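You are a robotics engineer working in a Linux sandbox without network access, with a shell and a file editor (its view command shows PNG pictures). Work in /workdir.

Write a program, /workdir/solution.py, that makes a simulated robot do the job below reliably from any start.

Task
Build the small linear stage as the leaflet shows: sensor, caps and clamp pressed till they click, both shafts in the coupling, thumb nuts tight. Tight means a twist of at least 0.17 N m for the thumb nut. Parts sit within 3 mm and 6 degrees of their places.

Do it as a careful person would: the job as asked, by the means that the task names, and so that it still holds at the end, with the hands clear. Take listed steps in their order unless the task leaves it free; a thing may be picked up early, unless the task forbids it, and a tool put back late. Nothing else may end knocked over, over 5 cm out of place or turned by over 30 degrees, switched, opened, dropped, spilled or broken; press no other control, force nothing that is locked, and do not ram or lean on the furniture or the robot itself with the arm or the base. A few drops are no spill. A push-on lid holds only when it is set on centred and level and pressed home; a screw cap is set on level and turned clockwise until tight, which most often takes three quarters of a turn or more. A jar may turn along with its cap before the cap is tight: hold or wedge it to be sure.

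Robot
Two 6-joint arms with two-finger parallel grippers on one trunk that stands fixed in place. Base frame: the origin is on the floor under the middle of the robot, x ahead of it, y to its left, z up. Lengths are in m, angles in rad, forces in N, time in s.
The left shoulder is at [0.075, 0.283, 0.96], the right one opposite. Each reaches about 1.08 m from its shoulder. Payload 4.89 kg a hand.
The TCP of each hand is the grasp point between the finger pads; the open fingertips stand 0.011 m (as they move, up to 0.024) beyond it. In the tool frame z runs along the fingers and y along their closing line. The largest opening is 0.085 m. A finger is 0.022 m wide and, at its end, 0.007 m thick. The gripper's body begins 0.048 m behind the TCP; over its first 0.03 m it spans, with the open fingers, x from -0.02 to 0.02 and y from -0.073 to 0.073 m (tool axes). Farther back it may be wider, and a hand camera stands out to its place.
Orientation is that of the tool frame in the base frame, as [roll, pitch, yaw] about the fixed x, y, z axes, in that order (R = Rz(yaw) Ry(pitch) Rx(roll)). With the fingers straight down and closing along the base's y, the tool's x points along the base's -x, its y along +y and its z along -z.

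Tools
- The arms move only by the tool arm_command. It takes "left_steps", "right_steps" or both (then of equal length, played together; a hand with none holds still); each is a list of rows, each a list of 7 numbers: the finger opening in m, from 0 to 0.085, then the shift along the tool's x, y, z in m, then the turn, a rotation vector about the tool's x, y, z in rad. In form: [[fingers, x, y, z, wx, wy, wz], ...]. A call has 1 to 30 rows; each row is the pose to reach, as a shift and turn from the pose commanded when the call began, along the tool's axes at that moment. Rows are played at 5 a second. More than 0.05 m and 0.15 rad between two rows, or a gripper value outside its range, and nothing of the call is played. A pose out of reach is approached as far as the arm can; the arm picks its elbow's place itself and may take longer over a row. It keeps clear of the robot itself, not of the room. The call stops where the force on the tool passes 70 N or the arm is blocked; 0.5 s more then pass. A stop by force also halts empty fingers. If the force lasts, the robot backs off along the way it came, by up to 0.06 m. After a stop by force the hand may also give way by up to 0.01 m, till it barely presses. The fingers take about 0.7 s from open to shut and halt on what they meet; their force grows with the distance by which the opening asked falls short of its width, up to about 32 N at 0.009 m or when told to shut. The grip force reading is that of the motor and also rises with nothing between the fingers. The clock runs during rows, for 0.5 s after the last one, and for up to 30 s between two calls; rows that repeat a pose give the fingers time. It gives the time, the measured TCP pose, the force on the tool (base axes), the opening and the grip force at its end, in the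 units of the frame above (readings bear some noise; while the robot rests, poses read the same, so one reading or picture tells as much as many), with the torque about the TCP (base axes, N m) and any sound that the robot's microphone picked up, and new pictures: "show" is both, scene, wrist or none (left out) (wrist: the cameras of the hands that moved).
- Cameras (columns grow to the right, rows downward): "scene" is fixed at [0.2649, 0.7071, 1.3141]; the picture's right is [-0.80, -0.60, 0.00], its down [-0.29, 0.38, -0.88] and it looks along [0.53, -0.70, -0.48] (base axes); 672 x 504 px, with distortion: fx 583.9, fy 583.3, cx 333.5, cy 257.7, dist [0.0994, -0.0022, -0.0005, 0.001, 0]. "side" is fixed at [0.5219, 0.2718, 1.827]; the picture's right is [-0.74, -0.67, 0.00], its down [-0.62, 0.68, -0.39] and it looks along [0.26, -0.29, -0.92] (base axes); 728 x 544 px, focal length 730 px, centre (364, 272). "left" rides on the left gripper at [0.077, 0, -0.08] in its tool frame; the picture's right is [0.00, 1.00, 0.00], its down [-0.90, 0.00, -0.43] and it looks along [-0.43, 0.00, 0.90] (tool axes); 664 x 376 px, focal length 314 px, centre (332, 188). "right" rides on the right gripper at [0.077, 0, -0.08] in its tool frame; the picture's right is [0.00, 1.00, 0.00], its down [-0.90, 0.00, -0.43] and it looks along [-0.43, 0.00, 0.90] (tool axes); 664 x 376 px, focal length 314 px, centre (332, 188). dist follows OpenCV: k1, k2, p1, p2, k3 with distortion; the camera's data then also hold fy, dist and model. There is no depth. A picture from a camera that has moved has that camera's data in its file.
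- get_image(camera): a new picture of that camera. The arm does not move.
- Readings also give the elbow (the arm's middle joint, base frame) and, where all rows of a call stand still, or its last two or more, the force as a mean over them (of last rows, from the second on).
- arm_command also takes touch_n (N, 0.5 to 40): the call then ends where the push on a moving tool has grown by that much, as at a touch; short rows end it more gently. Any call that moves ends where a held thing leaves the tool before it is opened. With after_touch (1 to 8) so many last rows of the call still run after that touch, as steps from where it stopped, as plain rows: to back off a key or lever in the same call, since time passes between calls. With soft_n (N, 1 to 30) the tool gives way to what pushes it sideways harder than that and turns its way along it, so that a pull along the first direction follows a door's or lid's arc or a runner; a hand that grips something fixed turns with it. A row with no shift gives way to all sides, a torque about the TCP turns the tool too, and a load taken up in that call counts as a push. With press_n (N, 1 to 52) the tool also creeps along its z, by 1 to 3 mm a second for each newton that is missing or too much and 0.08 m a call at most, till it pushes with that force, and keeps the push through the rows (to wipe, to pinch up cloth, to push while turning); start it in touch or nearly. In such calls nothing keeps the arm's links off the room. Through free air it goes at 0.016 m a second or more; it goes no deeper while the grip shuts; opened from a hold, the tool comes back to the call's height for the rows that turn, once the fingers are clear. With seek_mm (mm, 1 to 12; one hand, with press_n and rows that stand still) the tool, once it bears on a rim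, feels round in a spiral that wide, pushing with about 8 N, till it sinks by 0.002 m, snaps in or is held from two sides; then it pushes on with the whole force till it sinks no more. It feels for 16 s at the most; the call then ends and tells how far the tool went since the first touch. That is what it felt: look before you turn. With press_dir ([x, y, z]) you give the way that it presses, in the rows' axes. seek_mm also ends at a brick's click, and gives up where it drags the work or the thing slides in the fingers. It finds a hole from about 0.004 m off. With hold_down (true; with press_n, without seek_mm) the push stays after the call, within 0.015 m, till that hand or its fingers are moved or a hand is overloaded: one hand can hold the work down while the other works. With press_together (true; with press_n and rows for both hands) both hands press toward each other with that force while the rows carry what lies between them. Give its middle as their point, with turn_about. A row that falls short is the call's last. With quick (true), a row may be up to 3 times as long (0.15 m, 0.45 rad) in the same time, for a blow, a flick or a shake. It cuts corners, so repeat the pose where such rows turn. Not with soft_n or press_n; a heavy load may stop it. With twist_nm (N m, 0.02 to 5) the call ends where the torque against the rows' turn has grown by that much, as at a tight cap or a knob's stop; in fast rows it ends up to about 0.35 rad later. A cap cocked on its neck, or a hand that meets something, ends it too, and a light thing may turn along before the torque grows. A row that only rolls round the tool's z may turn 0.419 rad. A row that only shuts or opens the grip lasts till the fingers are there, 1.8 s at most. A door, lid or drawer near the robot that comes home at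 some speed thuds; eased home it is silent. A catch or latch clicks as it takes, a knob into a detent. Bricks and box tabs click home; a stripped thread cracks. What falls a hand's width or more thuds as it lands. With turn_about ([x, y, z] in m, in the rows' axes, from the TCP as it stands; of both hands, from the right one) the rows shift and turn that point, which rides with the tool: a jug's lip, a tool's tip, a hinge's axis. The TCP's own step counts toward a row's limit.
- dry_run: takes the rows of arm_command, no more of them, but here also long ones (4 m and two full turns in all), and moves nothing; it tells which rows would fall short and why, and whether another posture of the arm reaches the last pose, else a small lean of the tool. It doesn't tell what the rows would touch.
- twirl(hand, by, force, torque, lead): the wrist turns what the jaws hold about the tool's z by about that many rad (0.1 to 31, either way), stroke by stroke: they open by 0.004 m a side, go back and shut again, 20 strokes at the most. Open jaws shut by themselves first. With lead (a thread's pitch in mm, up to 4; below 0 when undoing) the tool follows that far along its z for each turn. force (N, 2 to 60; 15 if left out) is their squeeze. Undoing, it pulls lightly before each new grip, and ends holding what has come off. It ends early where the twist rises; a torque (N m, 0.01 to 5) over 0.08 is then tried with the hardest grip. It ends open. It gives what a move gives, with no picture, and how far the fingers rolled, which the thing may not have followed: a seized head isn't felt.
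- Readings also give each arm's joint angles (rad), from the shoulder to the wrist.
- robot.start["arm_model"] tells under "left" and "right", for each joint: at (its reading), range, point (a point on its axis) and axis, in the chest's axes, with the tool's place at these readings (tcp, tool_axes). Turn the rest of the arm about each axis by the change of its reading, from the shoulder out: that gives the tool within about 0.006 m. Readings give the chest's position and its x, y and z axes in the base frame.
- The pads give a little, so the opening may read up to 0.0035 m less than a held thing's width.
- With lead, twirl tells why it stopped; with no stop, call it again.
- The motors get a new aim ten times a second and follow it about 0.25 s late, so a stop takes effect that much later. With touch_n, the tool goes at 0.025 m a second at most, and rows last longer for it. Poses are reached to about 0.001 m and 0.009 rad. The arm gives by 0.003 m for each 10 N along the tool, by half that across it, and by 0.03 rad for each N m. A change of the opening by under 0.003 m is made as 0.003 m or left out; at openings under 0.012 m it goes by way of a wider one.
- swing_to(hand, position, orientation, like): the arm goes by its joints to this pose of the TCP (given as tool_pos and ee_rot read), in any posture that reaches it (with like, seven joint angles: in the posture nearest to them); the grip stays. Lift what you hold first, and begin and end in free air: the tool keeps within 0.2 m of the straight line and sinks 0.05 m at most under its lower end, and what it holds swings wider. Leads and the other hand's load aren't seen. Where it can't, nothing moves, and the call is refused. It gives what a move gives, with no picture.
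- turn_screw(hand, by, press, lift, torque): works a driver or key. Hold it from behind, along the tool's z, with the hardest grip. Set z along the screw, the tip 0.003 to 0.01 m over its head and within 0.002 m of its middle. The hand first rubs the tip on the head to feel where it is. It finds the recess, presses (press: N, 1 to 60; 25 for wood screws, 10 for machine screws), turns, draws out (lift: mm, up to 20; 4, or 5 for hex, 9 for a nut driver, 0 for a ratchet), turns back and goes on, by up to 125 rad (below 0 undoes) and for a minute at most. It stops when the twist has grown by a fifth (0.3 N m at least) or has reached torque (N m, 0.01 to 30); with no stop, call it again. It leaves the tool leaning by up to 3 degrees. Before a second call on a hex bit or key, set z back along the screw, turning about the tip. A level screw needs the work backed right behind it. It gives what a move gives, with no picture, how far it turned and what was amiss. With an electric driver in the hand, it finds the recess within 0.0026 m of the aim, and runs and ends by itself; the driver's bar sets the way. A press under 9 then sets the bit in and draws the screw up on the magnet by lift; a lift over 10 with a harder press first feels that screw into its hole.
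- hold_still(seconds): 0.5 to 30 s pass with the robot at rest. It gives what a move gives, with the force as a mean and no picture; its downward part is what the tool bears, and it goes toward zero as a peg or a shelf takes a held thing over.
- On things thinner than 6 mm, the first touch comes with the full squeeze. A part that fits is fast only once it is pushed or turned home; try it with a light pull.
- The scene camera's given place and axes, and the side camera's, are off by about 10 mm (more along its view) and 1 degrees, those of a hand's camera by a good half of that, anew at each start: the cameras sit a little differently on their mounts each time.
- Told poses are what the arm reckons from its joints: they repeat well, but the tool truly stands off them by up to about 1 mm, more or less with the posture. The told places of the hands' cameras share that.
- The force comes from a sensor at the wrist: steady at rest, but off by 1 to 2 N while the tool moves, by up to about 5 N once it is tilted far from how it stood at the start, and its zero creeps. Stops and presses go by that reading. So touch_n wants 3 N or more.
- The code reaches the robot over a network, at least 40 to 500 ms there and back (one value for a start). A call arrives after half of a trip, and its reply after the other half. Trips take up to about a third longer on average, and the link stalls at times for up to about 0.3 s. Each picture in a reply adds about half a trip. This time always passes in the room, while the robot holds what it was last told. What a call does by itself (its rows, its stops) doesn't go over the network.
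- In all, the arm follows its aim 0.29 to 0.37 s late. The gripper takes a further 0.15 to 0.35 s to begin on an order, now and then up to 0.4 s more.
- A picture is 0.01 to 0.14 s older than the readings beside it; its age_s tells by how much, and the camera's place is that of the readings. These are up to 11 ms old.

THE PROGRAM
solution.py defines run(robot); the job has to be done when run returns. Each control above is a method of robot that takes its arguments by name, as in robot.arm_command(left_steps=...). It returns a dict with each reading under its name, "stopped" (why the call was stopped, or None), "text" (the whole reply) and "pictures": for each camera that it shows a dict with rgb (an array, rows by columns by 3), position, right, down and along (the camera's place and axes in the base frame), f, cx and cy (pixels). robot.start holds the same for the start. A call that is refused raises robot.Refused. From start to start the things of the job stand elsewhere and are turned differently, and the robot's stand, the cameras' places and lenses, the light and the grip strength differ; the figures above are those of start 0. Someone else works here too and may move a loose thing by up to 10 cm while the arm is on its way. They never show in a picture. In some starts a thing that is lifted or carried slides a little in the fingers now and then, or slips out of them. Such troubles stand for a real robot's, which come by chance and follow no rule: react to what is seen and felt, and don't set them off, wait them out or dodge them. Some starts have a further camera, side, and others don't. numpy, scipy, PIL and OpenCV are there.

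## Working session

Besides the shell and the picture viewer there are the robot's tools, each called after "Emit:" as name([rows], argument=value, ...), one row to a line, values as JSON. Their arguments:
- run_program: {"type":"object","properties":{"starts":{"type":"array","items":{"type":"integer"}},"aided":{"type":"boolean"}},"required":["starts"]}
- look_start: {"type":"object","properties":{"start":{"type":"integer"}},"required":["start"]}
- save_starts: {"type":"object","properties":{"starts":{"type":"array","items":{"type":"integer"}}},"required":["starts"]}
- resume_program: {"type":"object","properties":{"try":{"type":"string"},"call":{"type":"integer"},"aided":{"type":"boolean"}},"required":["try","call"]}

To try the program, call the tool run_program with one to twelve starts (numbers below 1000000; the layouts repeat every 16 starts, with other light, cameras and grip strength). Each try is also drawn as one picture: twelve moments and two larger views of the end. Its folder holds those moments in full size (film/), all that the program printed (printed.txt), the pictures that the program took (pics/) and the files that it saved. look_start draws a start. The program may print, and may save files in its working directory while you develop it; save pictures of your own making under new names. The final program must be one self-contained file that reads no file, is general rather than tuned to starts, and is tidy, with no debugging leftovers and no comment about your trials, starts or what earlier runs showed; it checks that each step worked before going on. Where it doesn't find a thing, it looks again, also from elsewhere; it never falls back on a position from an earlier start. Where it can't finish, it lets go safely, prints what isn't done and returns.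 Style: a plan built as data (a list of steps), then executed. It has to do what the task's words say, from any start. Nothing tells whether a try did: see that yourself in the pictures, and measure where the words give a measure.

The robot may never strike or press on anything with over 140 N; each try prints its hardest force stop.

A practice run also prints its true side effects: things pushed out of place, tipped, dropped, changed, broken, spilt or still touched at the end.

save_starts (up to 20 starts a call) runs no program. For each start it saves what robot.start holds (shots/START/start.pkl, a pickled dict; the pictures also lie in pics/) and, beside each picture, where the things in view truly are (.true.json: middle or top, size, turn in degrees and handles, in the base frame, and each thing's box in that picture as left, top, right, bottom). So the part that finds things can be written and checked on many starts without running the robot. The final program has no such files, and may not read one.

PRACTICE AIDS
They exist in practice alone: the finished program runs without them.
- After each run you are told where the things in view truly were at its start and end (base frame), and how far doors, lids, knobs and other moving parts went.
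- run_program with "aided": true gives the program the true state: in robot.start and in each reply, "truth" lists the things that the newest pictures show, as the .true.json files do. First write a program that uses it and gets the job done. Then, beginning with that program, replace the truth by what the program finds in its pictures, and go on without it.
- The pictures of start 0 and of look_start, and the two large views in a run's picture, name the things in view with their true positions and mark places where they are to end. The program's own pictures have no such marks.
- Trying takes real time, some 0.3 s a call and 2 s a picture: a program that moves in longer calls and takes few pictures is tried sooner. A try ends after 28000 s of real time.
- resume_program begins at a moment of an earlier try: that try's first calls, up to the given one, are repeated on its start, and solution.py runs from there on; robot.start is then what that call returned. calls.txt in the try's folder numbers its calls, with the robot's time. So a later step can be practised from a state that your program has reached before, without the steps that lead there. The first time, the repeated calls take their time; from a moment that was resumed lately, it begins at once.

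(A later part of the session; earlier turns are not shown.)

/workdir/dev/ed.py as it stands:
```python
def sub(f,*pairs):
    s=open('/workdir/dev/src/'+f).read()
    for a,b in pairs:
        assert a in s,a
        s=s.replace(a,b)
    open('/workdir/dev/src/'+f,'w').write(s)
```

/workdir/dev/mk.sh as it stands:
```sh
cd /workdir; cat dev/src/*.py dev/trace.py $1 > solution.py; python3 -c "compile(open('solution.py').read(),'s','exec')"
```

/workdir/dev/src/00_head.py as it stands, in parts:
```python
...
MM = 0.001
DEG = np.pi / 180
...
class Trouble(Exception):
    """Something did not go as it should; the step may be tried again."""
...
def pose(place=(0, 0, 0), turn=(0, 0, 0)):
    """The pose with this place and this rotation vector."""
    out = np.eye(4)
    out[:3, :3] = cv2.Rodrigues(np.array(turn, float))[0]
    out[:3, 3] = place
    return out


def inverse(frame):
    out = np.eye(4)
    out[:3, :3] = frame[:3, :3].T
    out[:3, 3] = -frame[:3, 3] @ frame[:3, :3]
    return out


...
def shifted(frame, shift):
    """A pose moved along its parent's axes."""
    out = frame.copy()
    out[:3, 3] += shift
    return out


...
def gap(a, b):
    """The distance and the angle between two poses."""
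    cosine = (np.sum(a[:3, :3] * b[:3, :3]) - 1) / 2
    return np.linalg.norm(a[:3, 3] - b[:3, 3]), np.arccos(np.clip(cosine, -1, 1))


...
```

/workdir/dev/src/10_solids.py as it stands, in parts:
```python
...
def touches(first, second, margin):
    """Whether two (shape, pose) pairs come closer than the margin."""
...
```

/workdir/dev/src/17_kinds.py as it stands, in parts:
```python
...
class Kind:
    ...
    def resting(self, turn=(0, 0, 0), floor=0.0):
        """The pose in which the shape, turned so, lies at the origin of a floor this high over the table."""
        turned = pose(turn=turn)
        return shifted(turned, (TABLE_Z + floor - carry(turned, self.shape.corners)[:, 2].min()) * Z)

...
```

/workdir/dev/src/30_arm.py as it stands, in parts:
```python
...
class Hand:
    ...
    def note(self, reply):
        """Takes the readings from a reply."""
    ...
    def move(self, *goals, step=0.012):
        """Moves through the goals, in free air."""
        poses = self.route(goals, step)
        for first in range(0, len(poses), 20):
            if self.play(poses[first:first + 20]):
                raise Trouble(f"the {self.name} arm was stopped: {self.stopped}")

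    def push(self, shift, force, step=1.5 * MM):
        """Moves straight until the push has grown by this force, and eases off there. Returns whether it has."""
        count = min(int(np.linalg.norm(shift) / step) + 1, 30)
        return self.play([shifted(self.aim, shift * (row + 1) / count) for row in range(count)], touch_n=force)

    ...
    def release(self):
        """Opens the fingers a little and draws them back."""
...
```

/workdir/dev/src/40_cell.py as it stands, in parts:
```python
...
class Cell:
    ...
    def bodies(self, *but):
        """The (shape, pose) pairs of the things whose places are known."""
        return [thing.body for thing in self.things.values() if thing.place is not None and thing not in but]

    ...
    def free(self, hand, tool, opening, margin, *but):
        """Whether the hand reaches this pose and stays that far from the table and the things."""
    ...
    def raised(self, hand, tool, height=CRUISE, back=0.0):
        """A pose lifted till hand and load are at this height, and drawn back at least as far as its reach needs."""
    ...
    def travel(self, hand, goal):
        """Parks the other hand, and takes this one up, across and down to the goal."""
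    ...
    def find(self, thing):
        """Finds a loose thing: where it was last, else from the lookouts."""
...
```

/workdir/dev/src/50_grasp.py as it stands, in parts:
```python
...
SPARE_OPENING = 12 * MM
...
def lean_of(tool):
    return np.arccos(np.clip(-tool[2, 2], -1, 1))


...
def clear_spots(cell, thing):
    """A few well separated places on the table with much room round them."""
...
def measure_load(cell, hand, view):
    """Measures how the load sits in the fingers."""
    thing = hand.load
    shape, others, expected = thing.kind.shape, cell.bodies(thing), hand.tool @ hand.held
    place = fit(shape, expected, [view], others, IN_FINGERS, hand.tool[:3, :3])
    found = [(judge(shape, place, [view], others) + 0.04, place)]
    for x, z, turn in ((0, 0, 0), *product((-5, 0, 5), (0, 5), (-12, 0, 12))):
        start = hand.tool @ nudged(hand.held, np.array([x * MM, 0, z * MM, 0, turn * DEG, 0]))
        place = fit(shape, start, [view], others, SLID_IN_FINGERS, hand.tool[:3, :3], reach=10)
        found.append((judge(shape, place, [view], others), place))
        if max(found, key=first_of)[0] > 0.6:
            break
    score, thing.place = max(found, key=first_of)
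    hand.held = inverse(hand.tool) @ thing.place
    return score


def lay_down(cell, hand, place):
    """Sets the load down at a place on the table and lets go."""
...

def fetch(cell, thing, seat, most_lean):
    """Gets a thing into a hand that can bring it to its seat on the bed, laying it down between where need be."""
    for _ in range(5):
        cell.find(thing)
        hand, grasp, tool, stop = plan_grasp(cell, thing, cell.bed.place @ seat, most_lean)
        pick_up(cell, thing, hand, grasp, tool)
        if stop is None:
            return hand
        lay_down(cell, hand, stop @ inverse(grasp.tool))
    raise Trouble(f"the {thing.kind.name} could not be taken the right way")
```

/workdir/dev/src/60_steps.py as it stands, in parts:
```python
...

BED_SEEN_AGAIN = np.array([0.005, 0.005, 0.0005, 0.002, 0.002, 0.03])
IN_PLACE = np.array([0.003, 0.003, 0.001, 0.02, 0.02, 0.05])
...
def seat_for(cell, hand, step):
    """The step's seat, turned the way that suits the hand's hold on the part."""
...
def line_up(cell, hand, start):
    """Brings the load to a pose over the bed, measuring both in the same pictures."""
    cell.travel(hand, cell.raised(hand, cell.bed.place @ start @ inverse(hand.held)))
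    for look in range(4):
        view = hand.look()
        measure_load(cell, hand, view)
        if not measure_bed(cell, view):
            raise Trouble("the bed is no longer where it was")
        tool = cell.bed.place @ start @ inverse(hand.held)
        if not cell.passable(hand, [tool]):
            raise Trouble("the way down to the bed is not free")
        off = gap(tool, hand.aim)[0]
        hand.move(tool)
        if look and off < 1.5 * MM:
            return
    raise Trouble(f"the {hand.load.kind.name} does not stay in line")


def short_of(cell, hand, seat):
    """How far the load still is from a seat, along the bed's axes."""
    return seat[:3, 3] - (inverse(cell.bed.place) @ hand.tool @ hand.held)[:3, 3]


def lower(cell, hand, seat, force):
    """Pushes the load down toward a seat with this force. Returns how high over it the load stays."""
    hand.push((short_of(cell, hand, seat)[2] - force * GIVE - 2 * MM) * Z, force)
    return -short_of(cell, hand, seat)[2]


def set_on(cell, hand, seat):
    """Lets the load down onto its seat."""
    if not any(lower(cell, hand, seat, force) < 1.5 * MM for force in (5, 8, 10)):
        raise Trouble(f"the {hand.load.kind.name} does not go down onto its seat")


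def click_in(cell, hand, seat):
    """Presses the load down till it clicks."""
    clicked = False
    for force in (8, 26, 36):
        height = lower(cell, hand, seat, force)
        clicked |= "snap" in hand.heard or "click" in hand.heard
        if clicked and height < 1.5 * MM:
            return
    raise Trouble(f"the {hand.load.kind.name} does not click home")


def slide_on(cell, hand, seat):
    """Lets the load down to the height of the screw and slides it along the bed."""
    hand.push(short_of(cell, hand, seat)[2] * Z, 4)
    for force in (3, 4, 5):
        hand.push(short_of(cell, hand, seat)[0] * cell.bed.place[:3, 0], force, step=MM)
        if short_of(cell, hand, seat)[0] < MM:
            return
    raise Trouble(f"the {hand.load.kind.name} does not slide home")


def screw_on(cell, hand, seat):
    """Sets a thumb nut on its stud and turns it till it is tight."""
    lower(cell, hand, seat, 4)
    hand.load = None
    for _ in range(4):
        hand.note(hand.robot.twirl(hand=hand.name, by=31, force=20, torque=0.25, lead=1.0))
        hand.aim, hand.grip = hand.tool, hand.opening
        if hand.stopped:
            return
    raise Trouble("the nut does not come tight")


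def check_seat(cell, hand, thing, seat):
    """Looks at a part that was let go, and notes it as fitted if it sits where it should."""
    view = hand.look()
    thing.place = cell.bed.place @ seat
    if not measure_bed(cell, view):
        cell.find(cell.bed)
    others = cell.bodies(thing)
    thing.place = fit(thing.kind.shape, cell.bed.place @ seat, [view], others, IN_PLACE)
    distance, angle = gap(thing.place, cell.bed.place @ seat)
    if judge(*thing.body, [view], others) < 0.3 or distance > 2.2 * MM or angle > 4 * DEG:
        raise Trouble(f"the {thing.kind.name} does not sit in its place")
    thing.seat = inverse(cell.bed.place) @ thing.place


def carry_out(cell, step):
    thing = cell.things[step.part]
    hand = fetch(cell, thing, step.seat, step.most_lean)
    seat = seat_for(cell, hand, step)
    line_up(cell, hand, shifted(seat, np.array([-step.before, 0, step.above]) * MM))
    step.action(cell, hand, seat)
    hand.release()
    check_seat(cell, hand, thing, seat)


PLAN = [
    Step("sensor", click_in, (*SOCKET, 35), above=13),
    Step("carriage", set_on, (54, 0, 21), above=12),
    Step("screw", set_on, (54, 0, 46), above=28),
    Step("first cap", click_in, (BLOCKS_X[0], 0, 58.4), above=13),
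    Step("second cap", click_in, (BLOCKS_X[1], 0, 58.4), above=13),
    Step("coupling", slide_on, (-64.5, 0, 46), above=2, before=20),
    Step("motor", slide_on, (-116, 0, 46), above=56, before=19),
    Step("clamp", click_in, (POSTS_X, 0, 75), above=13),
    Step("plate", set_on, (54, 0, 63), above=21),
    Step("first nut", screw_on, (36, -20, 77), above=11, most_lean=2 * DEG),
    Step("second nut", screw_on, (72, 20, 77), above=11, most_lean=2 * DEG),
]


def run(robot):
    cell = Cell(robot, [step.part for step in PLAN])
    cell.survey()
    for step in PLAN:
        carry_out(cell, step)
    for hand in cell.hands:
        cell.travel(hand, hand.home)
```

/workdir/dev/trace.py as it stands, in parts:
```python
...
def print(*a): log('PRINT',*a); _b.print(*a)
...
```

```bash
cd /workdir; cat runs/009*/log.txt | cut -c1-260
```

```text
survey [-1.7 -3.2 -6. ][-0.2  0.8 -0. ] [-7.2  0.3 -0.4][ 0.5 -0.5 -0.1] missing [] bed [816.2  13.9 740. ][  0.   0. -89.]
STEP sensor call 18 cpu 25
   inspect sensor True [ 754.9 -280.5  755.1][ -0.    0.  128.9] pic 9  | true err [-0.1  0.5  0.1] tilt 0 on bed [293.9 -67.1  15. ]
   grasp right w 0.014 cost 0.0 lean 0 roll 38 stop False
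   load pic 11 score 0.87 d [-2.1  0.1  2.8] [-0.2  0.6  0.1] w 0.0139  | true err [ 2.3  0.4 -2.2] tilt 0 on bed [121.5 -28.1 114. ]
   bed True 0.71 d [-0.2  0.5 -0.6][0. 0. 0.]  | true err [-0.2  0.2 -0.6] tilt 0
   load pic 12 score 0.86 d [ 0.2 -0.1 -0.1] [ 0.   0.7 -0. ] w 0.0139  | true err [ 1.4  0.1 -2.2] tilt 1 on bed [120.5 -29.1  49. ]
   bed True 0.58 d [ 0.  -0.4  0.1][ 0. -0. -0.]  | true err [-0.6  0.1 -0.5] tilt 0
      # 33 r {'touch_n': 8} F [1.1, 0.4, 0.0] M [-0.04, -0.03, 0.02] w 0.0139 stopped in row 9 touch 
      at [121.  -26.4  40.2][-0.2 -0.1  0.1]
      # 34 r {'touch_n': 26} F [0.8, 1.6, -8.1] M [-0.17, 0.07, -0.08] w 0.0139 stopped in row 13 touch {'heard': 'snap'}
      at [120.5 -26.3  34.4][-0.2 -0.2  0.1]
   bed True 0.66 d [ 0.1 -0.4 -0.2][-0.   0.  -0.2]  | true err [ 0.   1.  -0.7] tilt 0
   SEATED sensor 0.77 [121.1 -26.9  35.9][-0.2 -0.   0.2] pic 13  | true err [-0.4  0.5 -0.1] tilt 0 on bed [120.5 -27.1  35. ]
STEP carriage call 37 cpu 28
   inspect carriage True [664.8 -46.8 739.3][ 0.1 -0.  28.6] pic 14  | true err [-0.2  0.2 -1.2] tilt 0 on bed [  57.4 -152.     0.5]
   grasp left w 0.05 cost 0.0 lean 0 roll -34 stop False
   load pic 16 score 0.87 d [ 0.3 -0.  -1. ] [ 0.3 -0.  -0. ] w 0.0499  | true err [-0.8  0.2  0.2] tilt 1 on bed [ 54.    0.1 101.5]
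   bed True 0.82 d [-0.1 -0.6  1.4][ 0.  -0.1 -0.1]  | true err [-0.6  1.1  0.7] tilt 0
   load pic 17 score 0.87 d [ 0.1 -0.1 -0.1] [0.1 0.  0.1] w 0.0499  | true err [-1.3  0.5  0.2] tilt 0 on bed [54.   0.1 34.5]
   bed True 0.67 d [ 0.3 -0.2 -0.3][-0.1 -0.1 -0. ]  | true err [-0.8  0.8  0.4] tilt 0
      # 52 l {'touch_n': 5} F [-0.6, 0.8, -1.3] M [-0.1, -0.09, 0.01] w 0.0499 stopped in row 12 touch 
      at [55. -0. 21.][ -0.2  -0.4 179.8]
   bed True 0.75 d [-0.  -0.   0.2][ 0. -0.  0.]  | true err [-0.8  0.8  0.7] tilt 0
   SEATED carriage 0.89 [54.9 -0.1 20.8][ 0.1  0.1 -0.2] pic 18  | true err [-1.3 -0.1  1. ] tilt 0 on bed [54.   0.1 20.5]
STEP screw call 55 cpu 30
   inspect screw True [670.5 120.7 750.3][ -0.1  -0.1 120.6] pic 19  | true err [ 0.   0.1 -0.7] tilt 0 on bed [-110.1 -143.6   11. ]
   grasp right w 0.01 cost 0.0 lean 0 roll -89 stop False
TROUBLE the fingers did not close on the screw as they should score 0.52 pic 20 call 66
Traceback (most recent call last):
  File "solution.py", line 1382, in run
    try: _run(_W(robot))
         ~~~~^^^^^^^^^^^
  File "solution.py", line 1317, in run
    carry_out(cell, step)
    ~~~~~~~~~^^^^^^^^^^^^
  File "solution.py", line 1357, in w
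    r=f(*a,**k)
  File "solution.py", line 1290, in carry_out
    hand = fetch(cell, thing, step.seat, step.most_lean)
  File "solution.py", line 1153, in fetch
    pick_up(cell, thing, hand, grasp, tool)
    ~~~~~~~^^^^^^^^^^^^^^^^^^^^^^^^^^^^^^^^
  File "solution.py", line 1116, in pick_up
    raise Trouble(f"the fingers did not close on the {thing.kind.name} as they should")
<run_path>.Trouble: the fingers did not close on the screw as they should

END cpu 31
```

```bash
cd /workdir && wc dev/src/*.py && python3 - <<'EOF'
exec(open('dev/ed.py').read())
s=open('dev/src/60_steps.py').read()
a=s.index("def set_on"); b=s.index("def check_seat")
s=s[:a]+'''def set_on(cell, hand, seat):
    """Lets the load down onto its seat."""
    return any(lower(cell, hand, seat, force) < 1.5 * MM for force in (5, 8, 10))


def click_in(cell, hand, seat):
    """Presses the load down till it clicks."""
    clicked = False
    for force in (8, 26, 36):
        height = lower(cell, hand, seat, force)
        clicked |= "snap" in hand.heard or "click" in hand.heard
        if clicked and height < 1.5 * MM:
            return True
    return False


def slide_on(cell, hand, seat):
    """Lets the load down to the height of the screw and slides it along the bed."""
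    hand.push(short_of(cell, hand, seat)[2] * Z, 4)
    start = hand.aim
    for force in (3, 4, 5):
        hand.push(short_of(cell, hand, seat)[0] * cell.bed.place[:3, 0], force, step=MM)
        if short_of(cell, hand, seat)[0] < MM:
            return True
    hand.move(start, step=3 * MM)
    return False


def screw_on(cell, hand, seat):
    """Sets a thumb nut on its stud and turns it till it is tight."""
    lower(cell, hand, seat, 4)
    hand.load = None
    for _ in range(4):
        hand.note(hand.robot.twirl(hand=hand.name, by=31, force=20, torque=0.25, lead=1.0))
        hand.aim, hand.grip = hand.tool, hand.opening
        if hand.stopped:
            return True
    raise Trouble("the nut does not come tight")


'''+s[b:]
a=s.index("def carry_out"); b=s.index("PLAN = [")
s=s[:a]+'''def carry_out(cell, step):
    """Fetches a step's part, fits it, feeling round a little if it does not go in, and checks its seat."""
    thing = cell.things[step.part]
    hand = fetch(cell, thing, step.seat, step.most_lean)
    seat = seat_for(cell, hand, step)
    for first, second in ((0, 0), (0, 0), (1, 0), (-1, 0), (0, 1), (0, -1)):
        aim = shifted(seat, 1.2 * MM * (first * (Z if step.before else X) + second * Y))
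        line_up(cell, hand, shifted(aim, np.array([-step.before, 0, step.above]) * MM))
        start = hand.aim
        if step.action(cell, hand, aim):
            hand.release()
            return check_seat(cell, hand, thing, seat)
        hand.move(start, step=4 * MM)
    raise Trouble(f"the {step.part} does not go into its place")


def clear_hands(cell):
    """Lays down whatever is held, on a clear spot of the table."""
    for hand in cell.hands:
        if hand.load:
            lay_aside(cell, hand)


def see_through(cell, step):
    """Tries a step till it is done. Returns None then, else the last trouble."""
    last = None
    for _ in range(TRIES):
        try:
            clear_hands(cell)
            if last or cell.bed.place is None:
                cell.find(cell.bed)
            return carry_out(cell, step)
        except Trouble as trouble:
            last = trouble
    return last


'''+s[b:]
s=s.replace("""        carry_out(cell, step)
    for hand in cell.hands:""","""        trouble = see_through(cell, step)
        if trouble:
            print(f"Not done: {step.part}: {trouble}")
            break
    clear_hands(cell)
    for hand in cell.hands:""")
s=s.replace("BED_SEEN_AGAIN =","TRIES = 3\nBED_SEEN_AGAIN =")
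s=s.replace("""    cell.travel(hand, cell.raised(hand, cell.bed.place @ start @ inverse(hand.held)))
    for look in range(4):""","""    tool = cell.bed.place @ start @ inverse(hand.held)
    if gap(tool, hand.aim)[0] > 5 * MM:
        cell.travel(hand, cell.raised(hand, tool))
    for _ in range(4):""").replace("if look and off <","if off <")
open('dev/src/60_steps.py','w').write(s)
sub('50_grasp.py',("def fetch(",'''def lay_aside(cell, hand):
    """Lays the load down, much as it is held, at the nearest clear spot."""
    thing, stops = hand.load, []
    kind = thing.kind
    for spot, yaw, turn in product(clear_spots(cell, thing), range(0, 360, 30), [(0, 0, 0), *kind.tumbles]):
        rest = pose(spot, yaw * DEG * Z) @ kind.resting(turn)
        tool = min((rest @ symmetry @ inverse(hand.held) for symmetry in kind.symmetries), key=lean_of)
        stops.append((np.dot(gap(tool, hand.aim), (1, 0.2)) + lean_of(tool) + 2 * any(turn), tool))
    for _, tool in sorted(stops, key=first_of):
        if cell.free(hand, tool, hand.opening + SPARE_OPENING, 0, thing) and not any(
                touches((kind.shape, tool @ hand.held), body, 0.015) for body in cell.bodies(thing)):
            return lay_down(cell, hand, tool @ hand.held)
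    raise Trouble(f"there is no room to lay down the {kind.name}")


def fetch('''),("[view], others) + 0.04, place)]","[view], others) + 0.15, place)]"))
EOF
sh dev/mk.sh
```

```text
   80   327  2214 dev/src/00_head.py
  125   755  6470 dev/src/10_solids.py
  103   766  4984 dev/src/15_models.py
   79   467  3300 dev/src/17_kinds.py
  117   780  6356 dev/src/20_view.py
  224  1531 12615 dev/src/25_fit.py
  133   715  6346 dev/src/30_arm.py
  167   992  8577 dev/src/40_cell.py
  131   902  6992 dev/src/50_grasp.py
  160   778  6214 dev/src/60_steps.py
 1319  8013 64068 total
```

Emit:
run_program(starts=[3,1,0,2], aided=true)

```text
start 3: the program ran to its end; ended at 851 s after 382 calls; force stops 0; side effects: none; picture: runs/010_start3/film.png
truly, at the start (base frame, m): stage bed middle [0.817, 0.014, 0.778], turned -89.0 degrees; small carriage middle [0.665, -0.047, 0.767], turned -151.0 degrees; lead screw middle [0.672, 0.118, 0.751], turned 121.0 degrees; shaft coupling middle [0.954, 0.308, 0.757], turned -151.0 degrees; stepper motor middle [0.722, 0.295, 0.761], turned -154.0 degrees; stage plate middle [0.902, 0.39, 0.761], turned -69.0 degrees; limit sensor middle [0.755, -0.281, 0.755], turned 130.0 degrees; bearing cap middle [0.671, -0.17, 0.748], turned 97.0 degrees; bearing cap middle [0.799, -0.317, 0.748], turned 85.0 degrees; motor clamp middle [0.918, -0.098, 0.748], turned 145.0 degrees; thumb nut middle [0.86, -0.356, 0.749], turned -44.0 degrees; thumb nut middle [0.796, -0.241, 0.749], turned 176.0 degrees; parts rest middle [0.917, 0.347, 0.748], turned -69.0 degrees
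truly, at the end (base frame, m): stage bed middle [0.79, 0.008, 0.778], turned -95.0 degrees; small carriage middle [0.785, -0.046, 0.787], turned -95.0 degrees; lead screw middle [0.785, -0.043, 0.786], turned -95.0 degrees; shaft coupling middle [0.796, 0.073, 0.785], turned 175.0 degrees; stepper motor middle [0.8, 0.117, 0.786], turned -96.0 degrees; stage plate middle [0.785, -0.046, 0.803], turned -94.0 degrees; limit sensor middle [0.752, -0.11, 0.775], turned 85.0 degrees; bearing cap middle [0.794, 0.045, 0.799], turned 85.0 degrees; bearing cap middle [0.776, -0.15, 0.799], turned 85.0 degrees; motor clamp middle [0.8, 0.119, 0.815], turned 84.0 degrees; thumb nut middle [0.86, -0.356, 0.749], turned -44.0 degrees; thumb nut middle [0.767, -0.026, 0.817], turned -96.0 degrees
Not done: first nut: the nut slipped out of the fingers

start 1: the program ran to its end; ended at 715 s after 347 calls; force stops 0; side effects: none; picture: runs/010_start1/film.png
truly, at the start (base frame, m): stage bed middle [0.817, 0.039, 0.778], turned -79.0 degrees; small carriage middle [0.747, -0.19, 0.767], turned 23.0 degrees; lead screw middle [0.674, 0.23, 0.751], turned -86.0 degrees; shaft coupling middle [0.938, 0.306, 0.757], turned -155.0 degrees; stepper motor middle [0.767, 0.318, 0.761], turned -102.0 degrees; stage plate middle [0.891, 0.39, 0.761], turned -73.0 degrees; limit sensor middle [0.888, -0.362, 0.755], turned -163.0 degrees; bearing cap middle [0.952, -0.191, 0.748], turned 31.0 degrees; bearing cap middle [0.801, -0.352, 0.748], turned 125.0 degrees; motor clamp middle [0.957, 0.028, 0.748], turned -69.0 degrees; thumb nut middle [0.757, -0.296, 0.749], turned 139.0 degrees; thumb nut middle [0.698, -0.071, 0.749], turned 116.0 degrees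; parts rest middle [0.904, 0.347, 0.748], turned -73.0 degrees
truly, at the end (base frame, m): stage bed middle [0.818, 0.039, 0.778], turned -79.0 degrees; small carriage middle [0.828, -0.016, 0.787], turned 101.0 degrees; lead screw middle [0.828, -0.013, 0.786], turned -79.0 degrees; shaft coupling middle [0.806, 0.101, 0.786], turned 10.0 degrees; stepper motor middle [0.797, 0.146, 0.786], turned -79.0 degrees; stage plate middle [0.7, 0.018, 0.745], turned -90.0 degrees; limit sensor middle [0.814, -0.085, 0.775], turned -79.0 degrees; bearing cap middle [0.848, -0.117, 0.799], turned -79.0 degrees; bearing cap middle [0.811, 0.075, 0.799], turned 101.0 degrees; motor clamp middle [0.797, 0.148, 0.815], turned -79.0 degrees; thumb nut middle [0.757, -0.296, 0.749], turned 139.0 degrees; thumb nut middle [0.698, -0.071, 0.749], turned 116.0 degrees
Not done: plate: the bed is no longer where it was

start 0: the program ran to its end; ended at 713 s after 287 calls; force stops 2, the hardest at 88 N; side effects: mini table is still touched; mini nut is still touched; picture: runs/010_start0/film.png
truly, at the start (base frame, m): stage bed middle [0.881, -0.032, 0.778], turned -92.0 degrees; small carriage middle [0.889, -0.509, 0.767], turned 44.0 degrees; lead screw middle [0.781, 0.061, 0.751], turned 82.0 degrees; shaft coupling middle [0.97, 0.284, 0.757], turned -145.0 degrees; stepper motor middle [0.686, -0.052, 0.761], turned -79.0 degrees; stage plate middle [0.909, 0.36, 0.761], turned -63.0 degrees; limit sensor middle [0.686, -0.186, 0.755], turned -38.0 degrees; bearing cap middle [0.773, -0.226, 0.748], turned 75.0 degrees; bearing cap middle [1.015, -0.392, 0.748], turned 55.0 degrees; motor clamp middle [0.707, 0.045, 0.748], turned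 10.0 degrees; thumb nut middle [0.839, -0.4, 0.749], turned 75.0 degrees; thumb nut middle [0.721, -0.432, 0.749], turned 19.0 degrees; parts rest middle [0.929, 0.32, 0.748], turned -63.0 degrees
truly, at the end (base frame, m): stage bed middle [0.747, -0.081, 0.778], turned -106.0 degrees; small carriage middle [0.732, -0.133, 0.788], turned 74.0 degrees; lead screw middle [0.733, -0.13, 0.786], turned -106.0 degrees; shaft coupling middle [0.763, -0.022, 0.786], turned 164.0 degrees; stepper motor middle [0.775, 0.023, 0.786], turned -105.0 degrees; stage plate middle [0.731, -0.134, 0.804], turned 74.0 degrees; limit sensor middle [0.688, -0.19, 0.775], turned -105.0 degrees; bearing cap middle [0.757, -0.046, 0.799], turned 74.0 degrees; bearing cap middle [0.704, -0.234, 0.799], turned -106.0 degrees; motor clamp middle [0.776, 0.026, 0.815], turned 74.0 degrees; thumb nut middle [0.839, -0.4, 0.749], turned 75.0 degrees; thumb nut middle [0.717, -0.11, 0.817], turned 106.0 degrees; leaflet middle [1.082, -0.075, 0.873], turned -95.0 degrees
Not done: first nut: the right arm was stopped: stopped in row 13 (right hand): the force on the tool passed its limit at 70 N (the readings are from after the stop); the commanded pose is now the measured one
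EXC <run_path>.Trouble: the right arm was stopped: stopped in row 3 (right hand): the force on the tool passed its limit at 88 N (the readings are from after the stop); the commanded pose is now the measured one

start 2: the program ran to its end; ended at 703 s after 366 calls; force stops 0; side effects: none; picture: runs/010_start2/film.png
truly, at the start (base frame, m): stage bed middle [0.834, -0.014, 0.778], turned -88.0 degrees; small carriage middle [0.698, -0.275, 0.767], turned 10.0 degrees; lead screw middle [0.734, -0.017, 0.751], turned -85.0 degrees; shaft coupling middle [0.854, 0.285, 0.757], turned -162.0 degrees; stepper motor middle [0.669, -0.041, 0.761], turned 92.0 degrees; stage plate middle [0.817, 0.375, 0.761], turned -80.0 degrees; limit sensor middle [0.868, -0.261, 0.755], turned -84.0 degrees; bearing cap middle [0.988, -0.372, 0.748], turned 154.0 degrees; bearing cap middle [0.653, -0.142, 0.748], turned -151.0 degrees; motor clamp middle [0.65, 0.116, 0.748], turned -14.0 degrees; thumb nut middle [1.082, -0.311, 0.749], turned 148.0 degrees; thumb nut middle [0.731, -0.182, 0.749], turned -63.0 degrees
truly, at the end (base frame, m): stage bed middle [0.832, -0.014, 0.778], turned -88.0 degrees; small carriage middle [0.835, -0.069, 0.787], turned 92.0 degrees; lead screw middle [0.834, -0.067, 0.786], turned -88.0 degrees; shaft coupling middle [0.83, 0.053, 0.785], turned -28.0 degrees; stepper motor middle [0.828, 0.1, 0.792], turned -91.0 degrees; stage plate middle [0.817, 0.375, 0.761], turned -80.0 degrees; limit sensor middle [0.81, -0.136, 0.775], turned -88.0 degrees; bearing cap middle [0.839, -0.173, 0.799], turned -87.0 degrees; bearing cap middle [0.831, 0.023, 0.799], turned -88.0 degrees; motor clamp middle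 [0.693, 0.1, 0.748], turned 90.0 degrees; thumb nut middle [1.082, -0.311, 0.749], turned 148.0 degrees; thumb nut middle [0.731, -0.182, 0.749], turned -63.0 degrees; parts rest middle [0.825, 0.331, 0.748], turned -80.0 degrees
Not done: clamp: the clamp does not go into its place
```

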